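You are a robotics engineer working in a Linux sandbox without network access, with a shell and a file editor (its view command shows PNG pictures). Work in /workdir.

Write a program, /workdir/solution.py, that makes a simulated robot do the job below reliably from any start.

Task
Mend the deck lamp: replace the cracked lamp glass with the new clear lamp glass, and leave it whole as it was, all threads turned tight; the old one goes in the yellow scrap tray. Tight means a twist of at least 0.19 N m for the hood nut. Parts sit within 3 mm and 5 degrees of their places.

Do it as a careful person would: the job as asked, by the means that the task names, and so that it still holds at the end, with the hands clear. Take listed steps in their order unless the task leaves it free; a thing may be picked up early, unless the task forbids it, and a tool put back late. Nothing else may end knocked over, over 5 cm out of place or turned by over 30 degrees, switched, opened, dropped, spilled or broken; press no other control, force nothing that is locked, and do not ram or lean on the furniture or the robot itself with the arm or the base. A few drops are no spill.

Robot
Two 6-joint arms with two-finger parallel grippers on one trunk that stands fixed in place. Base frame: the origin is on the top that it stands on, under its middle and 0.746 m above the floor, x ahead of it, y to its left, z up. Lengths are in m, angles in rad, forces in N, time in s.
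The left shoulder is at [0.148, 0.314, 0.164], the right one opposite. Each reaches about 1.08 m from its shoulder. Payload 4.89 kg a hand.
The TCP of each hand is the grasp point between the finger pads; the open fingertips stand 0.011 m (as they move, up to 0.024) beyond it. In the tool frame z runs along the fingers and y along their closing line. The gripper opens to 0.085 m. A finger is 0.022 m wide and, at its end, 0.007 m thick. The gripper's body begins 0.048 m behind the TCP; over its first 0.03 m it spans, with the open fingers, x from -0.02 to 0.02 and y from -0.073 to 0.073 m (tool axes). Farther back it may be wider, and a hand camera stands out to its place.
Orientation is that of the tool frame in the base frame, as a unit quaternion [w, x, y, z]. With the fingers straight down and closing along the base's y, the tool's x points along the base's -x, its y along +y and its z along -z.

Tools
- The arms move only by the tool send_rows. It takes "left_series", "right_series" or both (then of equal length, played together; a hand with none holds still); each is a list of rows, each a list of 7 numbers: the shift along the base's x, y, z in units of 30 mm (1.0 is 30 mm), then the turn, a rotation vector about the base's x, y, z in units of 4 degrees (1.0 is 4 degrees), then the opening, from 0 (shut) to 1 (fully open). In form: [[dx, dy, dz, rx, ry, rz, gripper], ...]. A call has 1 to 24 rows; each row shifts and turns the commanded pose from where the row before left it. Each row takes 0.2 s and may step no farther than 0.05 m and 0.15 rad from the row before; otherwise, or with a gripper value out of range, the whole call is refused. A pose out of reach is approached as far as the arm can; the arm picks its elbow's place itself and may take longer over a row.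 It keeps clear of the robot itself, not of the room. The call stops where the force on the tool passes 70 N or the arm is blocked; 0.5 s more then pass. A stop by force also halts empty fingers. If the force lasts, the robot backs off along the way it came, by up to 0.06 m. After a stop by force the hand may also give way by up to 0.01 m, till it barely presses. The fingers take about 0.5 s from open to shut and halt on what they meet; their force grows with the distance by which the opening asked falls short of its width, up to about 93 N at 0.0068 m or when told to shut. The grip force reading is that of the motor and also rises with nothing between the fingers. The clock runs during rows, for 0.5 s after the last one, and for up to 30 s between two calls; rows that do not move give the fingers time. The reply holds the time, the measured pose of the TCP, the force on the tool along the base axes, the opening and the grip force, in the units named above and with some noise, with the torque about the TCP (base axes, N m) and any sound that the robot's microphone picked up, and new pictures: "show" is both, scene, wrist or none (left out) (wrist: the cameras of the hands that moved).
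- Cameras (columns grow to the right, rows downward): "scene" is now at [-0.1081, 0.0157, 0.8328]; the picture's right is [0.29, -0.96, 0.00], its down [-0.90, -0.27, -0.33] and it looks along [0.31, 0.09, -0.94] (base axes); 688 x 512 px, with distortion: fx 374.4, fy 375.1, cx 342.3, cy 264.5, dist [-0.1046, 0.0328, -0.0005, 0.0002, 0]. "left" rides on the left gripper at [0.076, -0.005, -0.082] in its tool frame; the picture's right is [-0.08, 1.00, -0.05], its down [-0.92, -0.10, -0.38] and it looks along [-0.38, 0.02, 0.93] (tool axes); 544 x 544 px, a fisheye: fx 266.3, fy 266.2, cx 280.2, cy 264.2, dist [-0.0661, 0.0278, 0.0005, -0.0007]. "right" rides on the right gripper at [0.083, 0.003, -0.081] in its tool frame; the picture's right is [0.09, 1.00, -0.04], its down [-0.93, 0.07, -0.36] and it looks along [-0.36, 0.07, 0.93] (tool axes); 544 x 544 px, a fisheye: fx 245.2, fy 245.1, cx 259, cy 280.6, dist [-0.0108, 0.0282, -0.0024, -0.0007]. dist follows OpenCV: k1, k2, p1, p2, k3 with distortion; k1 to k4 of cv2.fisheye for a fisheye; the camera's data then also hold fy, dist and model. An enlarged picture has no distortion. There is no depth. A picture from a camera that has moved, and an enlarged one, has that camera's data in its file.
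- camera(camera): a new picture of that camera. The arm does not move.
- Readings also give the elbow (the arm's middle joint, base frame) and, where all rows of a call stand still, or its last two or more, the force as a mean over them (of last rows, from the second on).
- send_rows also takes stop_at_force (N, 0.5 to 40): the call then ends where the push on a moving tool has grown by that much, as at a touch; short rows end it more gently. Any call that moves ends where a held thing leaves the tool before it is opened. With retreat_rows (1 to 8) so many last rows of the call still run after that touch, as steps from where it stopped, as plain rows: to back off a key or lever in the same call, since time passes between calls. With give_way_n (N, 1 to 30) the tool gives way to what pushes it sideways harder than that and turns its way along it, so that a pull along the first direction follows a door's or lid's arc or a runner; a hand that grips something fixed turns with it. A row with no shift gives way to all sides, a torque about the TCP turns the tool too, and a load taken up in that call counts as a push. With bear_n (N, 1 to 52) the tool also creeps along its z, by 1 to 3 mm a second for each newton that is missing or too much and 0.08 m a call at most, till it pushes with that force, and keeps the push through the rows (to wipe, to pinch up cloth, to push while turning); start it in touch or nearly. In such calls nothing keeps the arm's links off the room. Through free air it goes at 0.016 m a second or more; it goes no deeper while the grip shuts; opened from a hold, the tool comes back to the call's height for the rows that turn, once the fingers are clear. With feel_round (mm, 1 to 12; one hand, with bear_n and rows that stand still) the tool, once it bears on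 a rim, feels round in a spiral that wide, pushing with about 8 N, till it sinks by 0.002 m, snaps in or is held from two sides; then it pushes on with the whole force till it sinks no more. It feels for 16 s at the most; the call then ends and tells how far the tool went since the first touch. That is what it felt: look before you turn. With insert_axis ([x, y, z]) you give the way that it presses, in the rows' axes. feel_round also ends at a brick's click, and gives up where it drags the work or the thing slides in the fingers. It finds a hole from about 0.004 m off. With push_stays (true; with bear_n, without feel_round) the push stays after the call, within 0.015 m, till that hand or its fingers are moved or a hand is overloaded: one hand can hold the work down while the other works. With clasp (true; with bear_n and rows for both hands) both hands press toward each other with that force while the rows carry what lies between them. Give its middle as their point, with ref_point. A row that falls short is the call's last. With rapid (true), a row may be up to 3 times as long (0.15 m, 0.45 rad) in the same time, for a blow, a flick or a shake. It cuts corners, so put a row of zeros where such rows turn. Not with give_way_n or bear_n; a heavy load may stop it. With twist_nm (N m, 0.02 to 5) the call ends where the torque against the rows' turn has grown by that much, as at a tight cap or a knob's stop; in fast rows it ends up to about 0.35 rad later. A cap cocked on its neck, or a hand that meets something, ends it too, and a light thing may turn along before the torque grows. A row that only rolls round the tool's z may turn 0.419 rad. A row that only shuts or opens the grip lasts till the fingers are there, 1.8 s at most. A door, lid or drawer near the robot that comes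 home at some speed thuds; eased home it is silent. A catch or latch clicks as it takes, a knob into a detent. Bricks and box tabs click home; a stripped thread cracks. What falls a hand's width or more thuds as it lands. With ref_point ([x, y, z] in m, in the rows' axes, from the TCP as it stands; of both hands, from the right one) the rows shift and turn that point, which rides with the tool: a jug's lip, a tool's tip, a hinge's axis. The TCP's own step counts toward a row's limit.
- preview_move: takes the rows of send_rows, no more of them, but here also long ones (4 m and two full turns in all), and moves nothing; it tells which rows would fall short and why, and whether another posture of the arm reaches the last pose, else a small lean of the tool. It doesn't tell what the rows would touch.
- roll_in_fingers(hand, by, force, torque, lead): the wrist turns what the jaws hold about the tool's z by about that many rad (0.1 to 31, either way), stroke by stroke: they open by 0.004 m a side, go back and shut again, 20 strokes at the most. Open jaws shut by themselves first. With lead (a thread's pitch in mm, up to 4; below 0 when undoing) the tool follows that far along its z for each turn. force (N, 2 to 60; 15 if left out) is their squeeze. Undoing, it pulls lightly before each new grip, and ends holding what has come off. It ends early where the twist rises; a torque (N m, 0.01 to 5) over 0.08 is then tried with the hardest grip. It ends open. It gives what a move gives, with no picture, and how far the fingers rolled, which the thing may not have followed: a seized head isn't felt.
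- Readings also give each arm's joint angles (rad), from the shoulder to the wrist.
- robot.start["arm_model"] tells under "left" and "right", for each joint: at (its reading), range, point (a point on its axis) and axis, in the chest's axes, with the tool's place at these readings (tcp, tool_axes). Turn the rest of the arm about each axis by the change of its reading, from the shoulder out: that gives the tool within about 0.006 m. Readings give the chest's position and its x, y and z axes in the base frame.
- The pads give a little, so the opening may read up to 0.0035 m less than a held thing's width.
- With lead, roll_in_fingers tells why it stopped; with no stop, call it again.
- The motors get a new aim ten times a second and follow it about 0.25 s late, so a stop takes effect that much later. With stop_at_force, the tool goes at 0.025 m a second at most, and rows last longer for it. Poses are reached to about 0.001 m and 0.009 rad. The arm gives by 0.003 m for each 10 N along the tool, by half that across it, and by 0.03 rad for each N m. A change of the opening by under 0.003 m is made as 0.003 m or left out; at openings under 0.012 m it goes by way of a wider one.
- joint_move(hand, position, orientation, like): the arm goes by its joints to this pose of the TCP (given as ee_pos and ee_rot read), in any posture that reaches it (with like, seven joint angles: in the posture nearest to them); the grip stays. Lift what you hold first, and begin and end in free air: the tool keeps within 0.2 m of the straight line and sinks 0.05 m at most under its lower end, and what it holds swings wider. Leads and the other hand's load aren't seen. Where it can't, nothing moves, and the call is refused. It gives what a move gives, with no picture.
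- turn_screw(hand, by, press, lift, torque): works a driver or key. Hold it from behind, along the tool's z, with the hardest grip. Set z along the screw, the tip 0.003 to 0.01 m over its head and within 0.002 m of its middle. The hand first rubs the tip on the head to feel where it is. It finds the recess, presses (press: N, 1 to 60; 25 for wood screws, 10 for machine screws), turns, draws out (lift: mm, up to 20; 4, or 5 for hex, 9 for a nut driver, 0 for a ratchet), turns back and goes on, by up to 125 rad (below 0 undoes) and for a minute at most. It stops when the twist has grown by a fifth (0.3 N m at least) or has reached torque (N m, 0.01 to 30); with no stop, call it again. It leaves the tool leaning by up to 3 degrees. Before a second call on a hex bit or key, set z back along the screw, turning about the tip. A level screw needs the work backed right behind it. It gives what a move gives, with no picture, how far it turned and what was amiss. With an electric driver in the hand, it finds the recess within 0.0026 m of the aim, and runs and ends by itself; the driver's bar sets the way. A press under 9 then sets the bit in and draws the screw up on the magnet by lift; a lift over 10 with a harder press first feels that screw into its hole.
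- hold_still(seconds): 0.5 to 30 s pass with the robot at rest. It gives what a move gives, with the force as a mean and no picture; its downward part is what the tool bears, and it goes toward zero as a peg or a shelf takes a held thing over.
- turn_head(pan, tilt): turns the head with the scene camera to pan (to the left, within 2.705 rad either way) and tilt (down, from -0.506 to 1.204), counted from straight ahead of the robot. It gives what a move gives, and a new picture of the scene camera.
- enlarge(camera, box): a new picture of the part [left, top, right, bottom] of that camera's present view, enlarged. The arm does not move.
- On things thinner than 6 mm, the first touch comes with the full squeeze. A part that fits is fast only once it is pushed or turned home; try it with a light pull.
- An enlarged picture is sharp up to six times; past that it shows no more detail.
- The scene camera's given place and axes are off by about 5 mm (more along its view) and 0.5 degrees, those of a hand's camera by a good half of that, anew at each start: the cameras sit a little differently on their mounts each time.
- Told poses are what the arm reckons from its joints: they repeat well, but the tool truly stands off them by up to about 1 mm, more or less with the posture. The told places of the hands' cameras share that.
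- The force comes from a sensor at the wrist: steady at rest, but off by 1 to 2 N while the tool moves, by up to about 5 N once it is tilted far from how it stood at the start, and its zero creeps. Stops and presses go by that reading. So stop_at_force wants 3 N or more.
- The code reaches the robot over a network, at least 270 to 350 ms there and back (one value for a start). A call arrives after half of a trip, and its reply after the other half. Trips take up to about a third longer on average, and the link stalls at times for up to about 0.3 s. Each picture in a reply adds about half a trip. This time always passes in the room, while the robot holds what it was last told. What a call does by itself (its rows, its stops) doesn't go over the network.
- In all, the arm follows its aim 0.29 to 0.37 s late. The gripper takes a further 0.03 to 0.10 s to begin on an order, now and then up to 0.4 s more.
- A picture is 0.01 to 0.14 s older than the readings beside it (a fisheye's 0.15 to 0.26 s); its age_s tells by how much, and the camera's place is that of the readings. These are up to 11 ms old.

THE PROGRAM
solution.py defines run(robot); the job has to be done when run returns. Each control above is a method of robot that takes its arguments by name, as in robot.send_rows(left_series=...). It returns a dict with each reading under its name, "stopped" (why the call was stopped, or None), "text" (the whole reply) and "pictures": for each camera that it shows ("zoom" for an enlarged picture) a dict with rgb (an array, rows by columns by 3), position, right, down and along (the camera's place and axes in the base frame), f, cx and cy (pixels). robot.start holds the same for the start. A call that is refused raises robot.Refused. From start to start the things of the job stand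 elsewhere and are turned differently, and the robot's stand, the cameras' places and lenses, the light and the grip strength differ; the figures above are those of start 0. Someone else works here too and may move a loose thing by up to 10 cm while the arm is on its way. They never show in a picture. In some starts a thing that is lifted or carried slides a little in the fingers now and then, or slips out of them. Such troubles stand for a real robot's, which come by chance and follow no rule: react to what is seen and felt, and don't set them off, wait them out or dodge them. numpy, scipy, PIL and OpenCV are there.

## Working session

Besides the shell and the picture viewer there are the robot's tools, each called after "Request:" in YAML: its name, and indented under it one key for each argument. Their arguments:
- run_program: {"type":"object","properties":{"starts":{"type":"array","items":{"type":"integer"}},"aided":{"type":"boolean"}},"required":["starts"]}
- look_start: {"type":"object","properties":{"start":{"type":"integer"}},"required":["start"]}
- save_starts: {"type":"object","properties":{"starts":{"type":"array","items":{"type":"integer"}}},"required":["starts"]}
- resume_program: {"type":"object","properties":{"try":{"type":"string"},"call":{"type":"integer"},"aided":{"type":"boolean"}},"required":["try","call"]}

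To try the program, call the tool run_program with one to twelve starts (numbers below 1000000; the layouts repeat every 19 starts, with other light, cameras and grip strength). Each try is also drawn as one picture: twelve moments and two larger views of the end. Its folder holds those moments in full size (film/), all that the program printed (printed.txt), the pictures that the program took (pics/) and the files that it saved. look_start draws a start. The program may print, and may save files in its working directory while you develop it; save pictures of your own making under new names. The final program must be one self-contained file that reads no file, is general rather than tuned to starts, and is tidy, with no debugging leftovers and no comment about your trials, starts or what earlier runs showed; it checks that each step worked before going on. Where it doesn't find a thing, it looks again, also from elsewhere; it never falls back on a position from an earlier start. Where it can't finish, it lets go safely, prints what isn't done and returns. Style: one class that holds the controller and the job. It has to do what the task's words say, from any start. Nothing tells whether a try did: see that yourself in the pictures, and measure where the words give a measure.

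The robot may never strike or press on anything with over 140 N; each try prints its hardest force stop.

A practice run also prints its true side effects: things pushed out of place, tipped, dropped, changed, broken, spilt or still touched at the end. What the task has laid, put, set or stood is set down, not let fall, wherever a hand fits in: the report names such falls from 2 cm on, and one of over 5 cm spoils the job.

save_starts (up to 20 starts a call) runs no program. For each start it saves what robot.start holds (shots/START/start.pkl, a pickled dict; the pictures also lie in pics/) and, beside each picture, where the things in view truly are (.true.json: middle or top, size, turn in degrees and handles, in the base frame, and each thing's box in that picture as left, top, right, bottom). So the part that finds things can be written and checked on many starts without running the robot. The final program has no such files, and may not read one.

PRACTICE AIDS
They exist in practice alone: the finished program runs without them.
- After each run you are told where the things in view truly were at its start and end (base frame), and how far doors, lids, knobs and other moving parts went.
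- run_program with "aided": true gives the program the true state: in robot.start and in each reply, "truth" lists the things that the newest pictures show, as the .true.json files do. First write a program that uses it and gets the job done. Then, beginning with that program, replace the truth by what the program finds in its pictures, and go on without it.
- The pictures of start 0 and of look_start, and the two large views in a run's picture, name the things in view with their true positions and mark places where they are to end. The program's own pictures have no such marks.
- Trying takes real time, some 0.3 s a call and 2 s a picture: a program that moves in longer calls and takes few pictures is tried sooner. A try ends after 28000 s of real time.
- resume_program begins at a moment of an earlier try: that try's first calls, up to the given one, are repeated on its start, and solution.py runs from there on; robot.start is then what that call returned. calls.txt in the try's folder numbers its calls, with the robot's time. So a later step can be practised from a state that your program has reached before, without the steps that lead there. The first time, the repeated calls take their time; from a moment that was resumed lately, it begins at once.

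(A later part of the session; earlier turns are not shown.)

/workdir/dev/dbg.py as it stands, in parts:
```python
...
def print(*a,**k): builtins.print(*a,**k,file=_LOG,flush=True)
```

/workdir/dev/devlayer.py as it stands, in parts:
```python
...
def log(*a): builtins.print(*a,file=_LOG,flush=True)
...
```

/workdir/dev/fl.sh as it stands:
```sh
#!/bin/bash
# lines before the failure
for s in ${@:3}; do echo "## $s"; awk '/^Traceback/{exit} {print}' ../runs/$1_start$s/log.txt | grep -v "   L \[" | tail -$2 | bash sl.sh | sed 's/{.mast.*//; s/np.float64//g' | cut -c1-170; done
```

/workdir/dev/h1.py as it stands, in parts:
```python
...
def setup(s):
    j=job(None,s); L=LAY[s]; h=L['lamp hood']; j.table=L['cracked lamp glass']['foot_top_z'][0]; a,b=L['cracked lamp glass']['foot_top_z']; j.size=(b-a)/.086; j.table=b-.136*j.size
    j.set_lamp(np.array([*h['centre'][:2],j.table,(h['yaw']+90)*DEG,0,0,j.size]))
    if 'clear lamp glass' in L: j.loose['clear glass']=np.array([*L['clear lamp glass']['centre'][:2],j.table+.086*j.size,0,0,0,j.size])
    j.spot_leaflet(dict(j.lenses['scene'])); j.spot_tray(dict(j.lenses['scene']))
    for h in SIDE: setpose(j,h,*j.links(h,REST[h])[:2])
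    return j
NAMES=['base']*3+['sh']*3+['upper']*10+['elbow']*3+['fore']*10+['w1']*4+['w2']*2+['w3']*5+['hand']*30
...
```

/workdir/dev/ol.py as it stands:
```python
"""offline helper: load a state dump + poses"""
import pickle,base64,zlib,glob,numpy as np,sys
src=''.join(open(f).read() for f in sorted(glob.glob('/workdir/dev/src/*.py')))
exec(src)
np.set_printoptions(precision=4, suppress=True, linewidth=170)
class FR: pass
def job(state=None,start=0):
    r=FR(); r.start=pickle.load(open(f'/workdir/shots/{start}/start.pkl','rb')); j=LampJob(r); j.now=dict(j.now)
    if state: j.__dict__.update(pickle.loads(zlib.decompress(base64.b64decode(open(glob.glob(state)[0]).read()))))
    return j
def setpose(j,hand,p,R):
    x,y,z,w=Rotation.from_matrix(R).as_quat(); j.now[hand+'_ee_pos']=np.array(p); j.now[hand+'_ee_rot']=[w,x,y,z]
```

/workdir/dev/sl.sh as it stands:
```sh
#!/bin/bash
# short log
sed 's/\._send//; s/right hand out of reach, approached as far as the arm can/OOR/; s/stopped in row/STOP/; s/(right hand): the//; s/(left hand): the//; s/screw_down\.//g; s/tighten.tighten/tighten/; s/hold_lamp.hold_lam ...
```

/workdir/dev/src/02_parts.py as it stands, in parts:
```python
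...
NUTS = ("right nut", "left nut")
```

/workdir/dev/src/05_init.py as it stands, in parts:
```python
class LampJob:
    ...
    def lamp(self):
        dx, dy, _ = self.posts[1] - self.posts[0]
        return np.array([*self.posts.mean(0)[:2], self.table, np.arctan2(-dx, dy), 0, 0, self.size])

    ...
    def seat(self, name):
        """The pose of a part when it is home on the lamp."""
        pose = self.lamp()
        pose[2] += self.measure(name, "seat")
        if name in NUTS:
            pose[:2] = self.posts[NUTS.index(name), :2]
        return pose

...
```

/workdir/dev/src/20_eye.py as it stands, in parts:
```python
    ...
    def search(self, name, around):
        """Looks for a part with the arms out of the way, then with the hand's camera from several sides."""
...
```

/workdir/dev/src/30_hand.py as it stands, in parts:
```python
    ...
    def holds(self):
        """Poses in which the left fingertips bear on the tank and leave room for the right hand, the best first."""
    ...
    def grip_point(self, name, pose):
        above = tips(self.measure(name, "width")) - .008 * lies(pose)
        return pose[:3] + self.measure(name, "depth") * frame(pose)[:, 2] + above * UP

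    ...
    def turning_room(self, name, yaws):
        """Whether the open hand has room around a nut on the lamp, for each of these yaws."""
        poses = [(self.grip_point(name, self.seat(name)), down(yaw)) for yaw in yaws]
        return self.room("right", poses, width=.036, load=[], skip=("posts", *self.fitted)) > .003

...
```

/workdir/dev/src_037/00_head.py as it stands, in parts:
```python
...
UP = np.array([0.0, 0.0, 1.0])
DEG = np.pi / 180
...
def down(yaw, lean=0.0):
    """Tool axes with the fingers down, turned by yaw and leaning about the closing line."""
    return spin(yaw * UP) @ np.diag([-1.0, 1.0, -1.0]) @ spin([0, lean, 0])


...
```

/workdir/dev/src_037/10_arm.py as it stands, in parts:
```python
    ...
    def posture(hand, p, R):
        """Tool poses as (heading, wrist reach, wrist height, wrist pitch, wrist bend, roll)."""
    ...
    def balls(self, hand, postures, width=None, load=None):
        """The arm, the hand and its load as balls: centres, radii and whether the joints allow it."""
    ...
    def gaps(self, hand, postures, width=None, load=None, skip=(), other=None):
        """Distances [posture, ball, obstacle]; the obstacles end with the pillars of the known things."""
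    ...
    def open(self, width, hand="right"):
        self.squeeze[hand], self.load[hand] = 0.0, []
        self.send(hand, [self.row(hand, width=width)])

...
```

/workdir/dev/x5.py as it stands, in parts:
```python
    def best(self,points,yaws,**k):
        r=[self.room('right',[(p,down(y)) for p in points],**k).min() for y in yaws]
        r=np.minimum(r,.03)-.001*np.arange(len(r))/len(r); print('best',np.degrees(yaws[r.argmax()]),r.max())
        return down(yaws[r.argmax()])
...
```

```bash
cd /workdir/dev && bash fl.sh 039 5 57 58 59 63; grep -A14 INJECT ../runs/039_start53/log.txt | tail -12 | bash sl.sh | cut -c1-150;  grep -B5 -A8 INJECT ../runs/039_start54/log.txt | bash sl.sh | cut -c1-150
```

```text
## 57
227 FIND NUT s ok 0.46 [443.9 291.6 7.4] d[93.4 -136.0 -0.0] err[276.9 186.6 -14.6] y39 t90
228 FIND NUT s ok 0.44 [444.5 291.8 7.4] d[0.5 0.1 0.0] err[277.5 186.8 -14.6] y39 t90
229 [525] surround.open r p[358.9 -285.8 542.9] y0.3 F[-0.2 0.5 0.5] T-0.03 w38.7 g0 
 NOROUTE right 0.018 [ 0.9091 0.6978 0.1274 -0. 1.5708 -0.6617] [((0.0421), (43, 4)), ((-0.0814), (28, 4))] 
 NOROUTE right 0.008 [ 0.9091 0.6978 0.1274 -0. 1.5708 -0.6617] [((0.0421), (43, 4)), ((-0.0814), (28, 4))] 
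## 58
139 [271] surround.line.shift r p[221.0 53.1 51.0] y149.7 F[ 0.6 -0.9 1.3] T-0.02 w41.2 g0 STOP 2 touch
140 [272] surround.line.shift r p[220.8 53.8 54.2] y149.7 F[-0.3 0.2 -0.5] T0.01 w41.2 g0 
141 [275] surround.travel r p[223.9 56.1 60.6] y179.8 F[ 6.5 1.8 13.8] T-0.23 w41.7 g4 
142 [276] surround.travel r p[222.6 55.9 59.7] y179.7 F[ 6.1 5.9 22.2] T-0.28 w42.0 g7 
143 [277] surround.travel r p[218.2 51.0 49.6] y-179.5 F[-2.1 -0.1 13.8] T0.06 w42.3 g1 
## 59
192 FIND NUT s ok 0.49 [512.0 -89.8 12.6] d[111.0 45.5 -0.0] err[264.0 118.2 0.6] y-46 t0
193 FIND NUT s ok 0.46 [507.2 -87.1 12.6] d[-4.8 2.6 0.0] err[259.2 120.9 0.6] y-46 t0
194 [413] surround.open r p[360.1 -285.3 542.3] y-0.0 F[ 0.1 -0.1 -0.2] T0.0 w40.5 g0 
 NOROUTE right 0.018 [ 0.3971 0.4411 0.1326 -0. 1.5708 -1.9591] [((0.0781), (6, 7)), ((-0.0608), (43, 3))] 
 NOROUTE right 0.008 [ 0.3971 0.4411 0.1326 -0. 1.5708 -1.9591] [((0.0781), (6, 7)), ((-0.0608), (43, 3))] 
## 63
432 FIND GLASS s ok 0.59 [-60.5 7.5 27.3] a[-90.9 0.0 90.0] s0.999 d[-140.2 -64.1 0.0] err[-199.5 159.5 -59.7] y-89 t0
433 FIND GLASS s ok 0.62 [-59.9 5.2 27.3] a[-90.8 0.0 90.0] s0.999 d[0.6 -2.3 0.0] err[-198.9 157.2 -59.7] y-89 t0
434 [805] surround.open r p[360.1 -285.5 542.1] y0.1 F[ 1.4 -0.4 -0. ] T0.0 w74.7 g0 
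 NOROUTE right 0.018 [ 1.5386 0.3491 0.1775 -0. 1.5708 -0.018 ] [((0.0587), (6, 22)), ((-0.0584), (34, 2))] 
 NOROUTE right 0.008 [ 1.5386 0.3491 0.1775 -0. 1.5708 -0.018 ] [((0.0587), (6, 22)), ((-0.0584), (34, 2))] 
238 [535] release.open r p[175.3 36.4 257.4] y162.1 F[-0.6 0.3 -0.1] T-0.01 w43.7 g0 
239 [537] release.line.shift r p[175.0 36.2 301.1] y162.1 F[-0.7 0.2 -0.5] T-0.02 w43.7 g0 
240 [542] search.rest.travel r p[355.0 -221.7 494.3] y32.6 F[-0.8 -0.2 -0.3] T-0.01 w43.7 g0 
 L [ 0.3 1.4 26.5]
241 [545] search.rest.travel r p[359.7 -286.5 543.8] y0.1 F[-0.2 -0.3 0. ] T-0.01 w43.7 g0 
242 FIND HOOD s ok 0.24 [213.3 -43.5 11.0] d[37.9 -80.0 0.0] err[39.3 -17.5 -35.5] y-109 t118
243 FIND HOOD s NONE 0.20 [215.2 -42.8 11.0] d[1.9 0.7 0.0] err[41.2 -16.8 -35.5] y-109 t118
244 [549] search.let_lamp_go.shift l p[42.4 148.7 79.0] y-60.9 F[-0.3 1.5 -1.2] T-0.23 w0.0 g76 
245 [555] let_lamp_go.rest.travel l p[-185.6 346.0 690.6] y-132.0 F[ 0.1 0.1 -0.3] T-0.01 w0.0 g76 
246 FIND HOOD s NONE 0.20 [149.2 -24.0 11.0] d[-26.2 -60.5 0.0] err[-24.8 2.0 -35.5] y-109 t118
247 FIND HOOD s ok 0.25 [214.3 -43.6 11.0] d[38.9 -80.1 0.0] err[40.3 -17.6 -35.5] y-109 t118
248 FIND HOOD s NONE 0.20 [217.3 -41.4 11.0] d[3.1 2.2 0.0] err[43.3 -15.4 -35.5] y-109 t118
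 SWING [ 40. 136.]
112 [249] unscrew r p[89.8 83.1 159.4] y87.6 F[ 0.1 -0.2 0.1] T0.01 w33.6 g0 
113 [250] lift r p[90.2 83.2 159.5] y87.6 F[0.8 0.1 0.4] T0.01 w25.2 g34 
114 [252] lift.shift r p[90.2 83.7 167.1] y87.6 F[ 0.4 0. -0.3] T0.0 w25.2 g34 
115 [253] lift.shift r p[90.1 83.4 179.4] y87.6 F[-0.3 0.5 -0.7] T-0.01 w25.2 g34 
 INJECT ('right nut', 'lay_down') 3
116 [255] lay_down.carry.travel r p[115.3 79.9 187.0] y87.6 F[-0.6 -0.3 0.3] T0.0 w34.3 g0 
117 [256] release.open r p[115.2 79.9 186.9] y87.6 F[-0.7 0.1 0.1] T0.0 w34.3 g0 
118 [258] release.line.shift r p[115.3 79.8 213.3] y87.6 F[-0.7 -0.3 -0.2] T-0.01 w34.3 g0 
119 [262] search.rest.travel r p[359.9 -285.4 541.9] y0.5 F[ 0.2 -0.2 0.3] T0.0 w34.3 g0 
120 FIND NUT s ok 0.45 [125.3 97.9 6.8] d[10.1 17.2 0.0] err[35.3 13.9 -137.2] y-28 t0
121 FIND NUT s NONE 0.35 [124.3 95.8 6.8] d[-1.0 -2.1 0.0] err[34.3 11.8 -137.2] y-28 t0
122 [266] search.let_lamp_go.shift l p[25.5 143.2 75.0] y-68.1 F[ 3.5 -1.6 1.8] T0.14 w0.0 g69 
123 [272] let_lamp_go.rest.travel l p[-148.6 287.4 434.7] y-104.2 F[ 1.2 -0.5 0.6] T0.05 w0.0 g69 
```

```bash
cd /workdir/dev && cat > t51.py <<'E'
from h1 import *
def near(j,L,p,yaw,w=.035,k=3):
    b,rb,_=j.balls('left',np.array(L),0); a,ra,_=j.balls('right',j.posture('right',np.array(p)/1000,down(yaw*DEG)),w,[])
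    D=np.linalg.norm(a[:,None]-b,axis=-1)-ra[:,None]-rb; o={}
    for i,m in zip(*np.unravel_index(np.argsort(D,axis=None)[:300],D.shape)): o.setdefault(NAMES[i]+'-L'+NAMES[m],f'{i}/{m}:{D[i,m]*1000:.0f}')
    return list(o.items())[:k]
if __name__=='__main__':
  j=job()
  for L,P in (([-1.825,.186,.029,.21,2.64,1.786],[([140.8,201.1,163.3],54.3),([140.7,201.1,164.3],54.3),([140.3,200.9,174],71.8),([141,201,163],40),([141,201,163],65),([141,201,163],80),([141,201,163],100),([141,201,191],108)])
   ,([-1.81,.167,.012,.104,2.654,1.887],[([139.3,199,147.9],46.2),([139.4,198.9,148.8],49.2),([139.4,198.9,147],70)])):
    for p,y in P: print(p,y,near(j,L,p,y))
    print(j.balls('left',np.array(L),0)[0][[15,16,18,19,28,32,34,39,41]])
E
python3 t51.py; grep -h "other arm" ../runs/03[3-9]*/log.txt | wc -l;  grep -l "other arm" ../runs/03[3-9]*/log.txt; for s in 13 32 51; do grep -h HOLD ../runs/03[3-9]_start$s/log.txt | awk 'NR%25==1'; done
```

```text
[140.8, 201.1, 163.3] 54.3 [('hand-Lfore', '45/27:13'), ('hand-Lw1', '45/29:26'), ('w3-Lfore', '39/26:45')]
[140.7, 201.1, 164.3] 54.3 [('hand-Lfore', '45/27:13'), ('hand-Lw1', '45/29:26'), ('w3-Lfore', '39/26:45')]
[140.3, 200.9, 174] 71.8 [('hand-Lfore', '45/27:12'), ('hand-Lw1', '45/29:27'), ('w3-Lfore', '39/26:45')]
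[141, 201, 163] 40 [('hand-Lfore', '45/27:20'), ('hand-Lw1', '45/29:33'), ('w3-Lfore', '39/26:45')]
[141, 201, 163] 65 [('hand-Lfore', '45/27:10'), ('hand-Lw1', '45/29:23'), ('w3-Lfore', '39/26:45')]
[141, 201, 163] 80 [('hand-Lfore', '45/27:11'), ('hand-Lw1', '45/29:22'), ('w3-Lfore', '39/26:45')]
[141, 201, 163] 100 [('hand-Lfore', '45/27:19'), ('hand-Lw1', '45/29:29'), ('w3-Lfore', '39/26:45')]
[141, 201, 191] 108 [('hand-Lfore', '45/26:28'), ('hand-Lw1', '47/29:45'), ('w3-Lfore', '39/25:47')]
[[-0.0986  0.3543  0.5762]
 [ 0.0146  0.3249  0.5762]
 [-0.1015  0.3551  0.5762]
 [ 0.0272  0.3216  0.5762]
 [ 0.0056  0.2385  0.1777]
 [-0.1097  0.2719  0.193 ]
 [-0.1312  0.2169  0.1805]
 [-0.0231  0.1623  0.1087]
 [-0.0579  0.1692  0.0358]]
[139.3, 199, 147.9] 46.2 [('hand-Lfore', '45/27:12'), ('hand-Lw1', '45/29:25'), ('w3-Lfore', '39/26:44')]
[139.4, 198.9, 148.8] 49.2 [('hand-Lfore', '45/27:12'), ('hand-Lw1', '45/29:25'), ('w3-Lfore', '39/26:44')]
[139.4, 198.9, 147] 70 [('hand-Lfore', '45/27:10'), ('hand-Lw1', '45/29:22'), ('w3-Lfore', '39/26:44')]
[[-0.1053  0.3206  0.5667]
 [ 0.0084  0.2929  0.5667]
 [-0.1082  0.3213  0.5667]
 [ 0.021   0.2898  0.5667]
 [ 0.0133  0.2582  0.1604]
 [-0.103   0.2878  0.176 ]
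 [-0.1239  0.2315  0.1698]
 [-0.0159  0.171   0.1027]
 [-0.0526  0.1616  0.0311]]
15
../runs/033_start33/log.txt
../runs/039_start51/log.txt
../runs/039_start52/log.txt
  HOLD [-1.825  0.171  0.023  0.136  2.63  -2.748]
  HOLD [-1.803  0.162  0.028  0.052  2.591  1.763]
  HOLD [-1.829  0.173  0.021  0.143  2.64  -2.736]
  HOLD [-1.826  0.185  0.031  0.22   2.637  1.79 ]grep: ../runs/03[3-9]_start13/log.txt: No such file or directory
```

View /workdir/runs/039_start51/film.png

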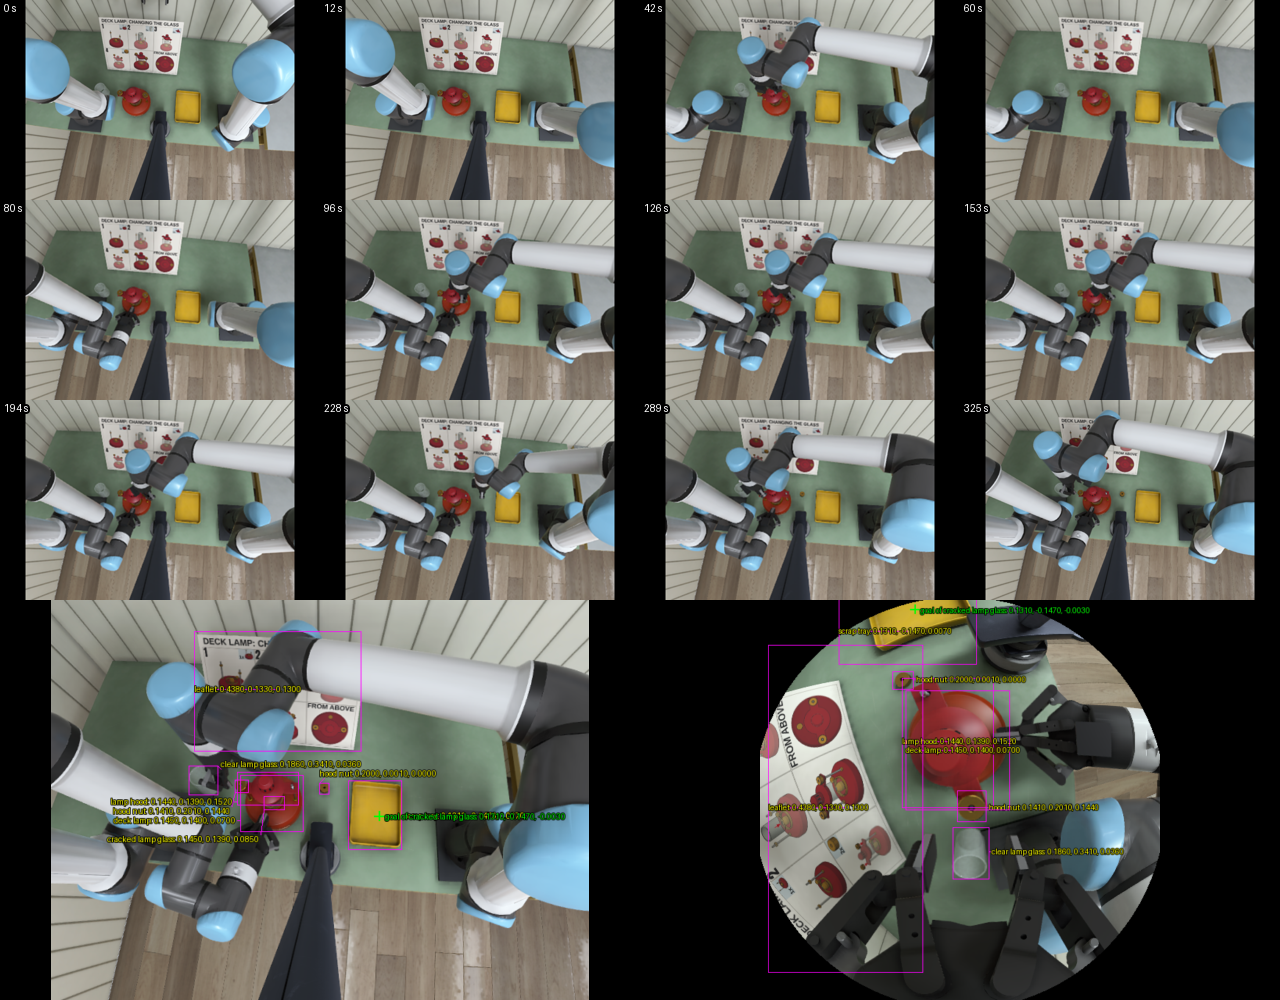

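```bash
cd /workdir/dev && cat > h2.py <<'E'
from t51 import *
cols=['own','other','mast','leaf','w','w','w','table','mastfoot','tank']+['thing']*30
for s in LAY:
    j=setup(s)
    if len(sys.argv)>1: j.posts=j.posts+[float(sys.argv[1]),float(sys.argv[2]),0]
    H=j.holds(); lamp=j.lamp()
    if not H: print(s,'none'); continue
    p,R=H[0]; p=p-.012*UP*0; L=j.posture('left',p,R); setpose(j,'left',p,R); j.width['left']=0
    g=j.gaps('left',L[None],0)[0].min(0)
    o=[near(j,L,j.grip_point(NUTS[1],j.seat(NUTS[1]))*1000,lamp[3]/DEG+y,k=1)[0] for y in range(42,139,12)]
    print(s,lamp[:2].round(3),L.round(2),'own/mast',(g[[0,2]]*1000).round(),' '.join(v.split(':')[1]+('' if k=='hand-Lfore' else k) for k,v in o[:7]),''.join('.#'[int(not x)] for x in j.turning_room(NUTS[1],lamp[3]+np.radians(range(42,139,6)))))
E
python3 h2.py | cut -c1-200
```

```text
0 [0.023 0.153] [-2.2   0.32  0.05  0.94  2.56  1.56] own/mast [14. 79.] 3w3-Lfore 3w3-Lfore 3w3-Lfore 3w3-Lfore 3w3-Lfore 3w3-Lfore 3w3-Lfore .................
1 [0.164 0.126] [-1.66  0.17  0.03 -0.09  2.51 -2.84] own/mast [19. 29.] 26 21 19 21 25 32 40hand-Lhand .................
2 [0.137 0.129] [-1.8   0.18  0.03  0.08  2.6   1.71] own/mast [10. 38.] 18 13 11 12 17 24 33 .................
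3 [0.137 0.054] [-1.69  0.16 -0.03 -0.55  2.48  0.43] own/mast [21. 21.] 34 36 38hand-Lhand 39hand-Lhand 40hand-Lhand 42hand-Lhand 45 .................
4 [0.145 0.147] [-1.8   0.17  0.04  0.17  2.61 -2.8 ] own/mast [10. 30.] 18 12 9 9 13 19 28 .................
5 [0.142 0.046] [-1.58  0.17  0.   -0.52  2.31 -2.96] own/mast [19. 15.] 23hand-Lhand 20hand-Lhand 19hand-Lhand 19hand-Lhand 20hand-Lhand 22hand-Lhand 24hand-Lhand .................
6 [0.134 0.138] [-1.85  0.16  0.03  0.08  2.62 -2.69] own/mast [ 9. 42.] 14 11 11 14 20 28 33 .................
7 [0.138 0.04 ] [-1.56  0.17  0.   -0.53  2.26  0.1 ] own/mast [20. 14.] 16hand-Lhand 13hand-Lhand 11hand-Lhand 11hand-Lhand 13hand-Lhand 16hand-Lhand 18hand-Lhand .................
8 [0.139 0.039] [-1.57  0.17  0.01 -0.53  2.27  0.02] own/mast [19. 20.] 21hand-Lhand 19hand-Lhand 17hand-Lhand 16hand-Lhand 17hand-Lhand 18hand-Lhand 20hand-Lhand .................
10 [0.151 0.033] [-1.48  0.17  0.01 -0.56  2.19 -1.3 ] own/mast [17. 18.] 11hand-Lhand 10hand-Lhand 12hand-Lhand 17hand-Lhand 23hand-Lhand 27hand-Lhand 26hand-Lhand .................
11 [0.15  0.027] [-1.51  0.16 -0.01 -0.65  2.22 -0.12] own/mast [15. 17.] 17hand-Lhand 15hand-Lhand 14hand-Lhand 14hand-Lhand 16hand-Lhand 18hand-Lhand 20hand-Lhand .................
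12 [0.136 0.151] [-1.82  0.16  0.02  0.12  2.63  1.75] own/mast [ 9. 61.] 9 6 5 9 15 23 30 .................
13 [0.14  0.142] [-1.81  0.16  0.03  0.06  2.59  1.83] own/mast [11. 56.] 16 12 11 13 18 26 35 .................
14 [0.14  0.143] [-1.81  0.16  0.01  0.09  2.65  1.86] own/mast [10. 54.] 15 12 11 14 19 27 36 .................
15 [0.108 0.149] [-1.95  0.16  0.03  0.15  2.64  1.76] own/mast [ 8. 74.] 7 3 4 8 14 22 27 .................
16 [0.091 0.142] [-1.98  0.28  0.05  0.79  2.62  1.67] own/mast [ 8. 50.] 6 21 26w3-Lfore 22 18 17 19 .................
17 [0.156 0.121] [-1.7   0.17  0.03 -0.07  2.53 -2.78] own/mast [18. 24.] 23 19 17 19 24 32 41 .................
18 [0.142 0.121] [-1.78  0.17  0.03 -0.02  2.58  1.76] own/mast [15. 39.] 22 18 17 19 25 32 41 .................
```

```bash
cd /workdir/dev && cat > h3.py <<'E'
from t51 import *
import re
j=job()
for d in sorted(glob.glob('/workdir/runs/03[4-9]_start*')):
    L=p=None; best={}; rng=set()
    for l in open(d+'/log.txt'):
        m=re.search(r'HOLD \[(.*)\]',l)
        if m: L=[float(x) for x in m[1].split()]
        m=re.search(r' r p\[([^]]*)\]',l)
        if m: p=[float(x) for x in m[1].split()]
        m=re.search(r'SWING \[([-0-9. ]*)\]',l)
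        if m and L:
            a,b=[float(x) for x in m[1].split()]
            if b-a<88: rng.add((a,b))
            for y in np.arange(a,b+1,12):
                for k,v in near(j,L,p,y,k=2): best[k]=min(best.get(k,(99,)),(int(v.split(':')[1]),v.split(':')[0]))
    print(d[-11:],int(d.split('start')[1])%19,{k:v for k,v in best.items() if v[0]<16},sorted(rng)[:3])
E
python3 h3.py
```

```text
034_start21 2 {} []
034_start24 5 {} []
034_start32 13 {} []
034_start35 16 {} []
035_start21 2 {} []
035_start24 5 {} []
035_start32 13 {} []
035_start35 16 {'hand-Lfore': (15, '41/27')} []
036_start21 2 {} []
036_start24 5 {} []
036_start29 10 {} []
036_start32 13 {'hand-Lfore': (12, '45/27')} []
037_start36 17 {} []
037_start37 18 {} []
037_start38 0 {} []
037_start39 1 {} []
037_start40 2 {'hand-Lfore': (14, '45/27')} []
037_start41 3 {} []
037_start42 4 {'hand-Lfore': (12, '45/27')} []
037_start43 5 {} []
037_start44 6 {'hand-Lfore': (11, '45/27')} [(59.0, 137.0), (77.0, 137.0), (79.0, 139.0)]
037_start45 7 {'hand-Lhand': (11, '49/45')} []
037_start46 8 {} []
037_start48 10 {} []
038_start48 10 {} []
039_start49 11 {'hand-Lhand': (15, '53/45')} []
039_start50 12 {'hand-Lfore': (11, '45/27')} []
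039_start51 13 {'hand-Lfore': (9, '45/27')} []
039_start52 14 {'hand-Lfore': (10, '45/27')} []
039_start53 15 {'hand-Lfore': (11, '41/27')} [(48.0, 132.0)]
039_start54 16 {} []
039_start55 17 {} []
039_start56 18 {} []
039_start57 0 {'hand-Lfore': (15, '41/26'), 'w3-Lfore': (8, '35/22')} [(56.0, 140.0), (72.0, 144.0), (73.0, 145.0)]
039_start58 1 {} []
039_start59 2 {} []
039_start63 6 {'hand-Lfore': (11, '45/27')} [(78.0, 138.0), (83.0, 137.0), (84.0, 138.0)]
```

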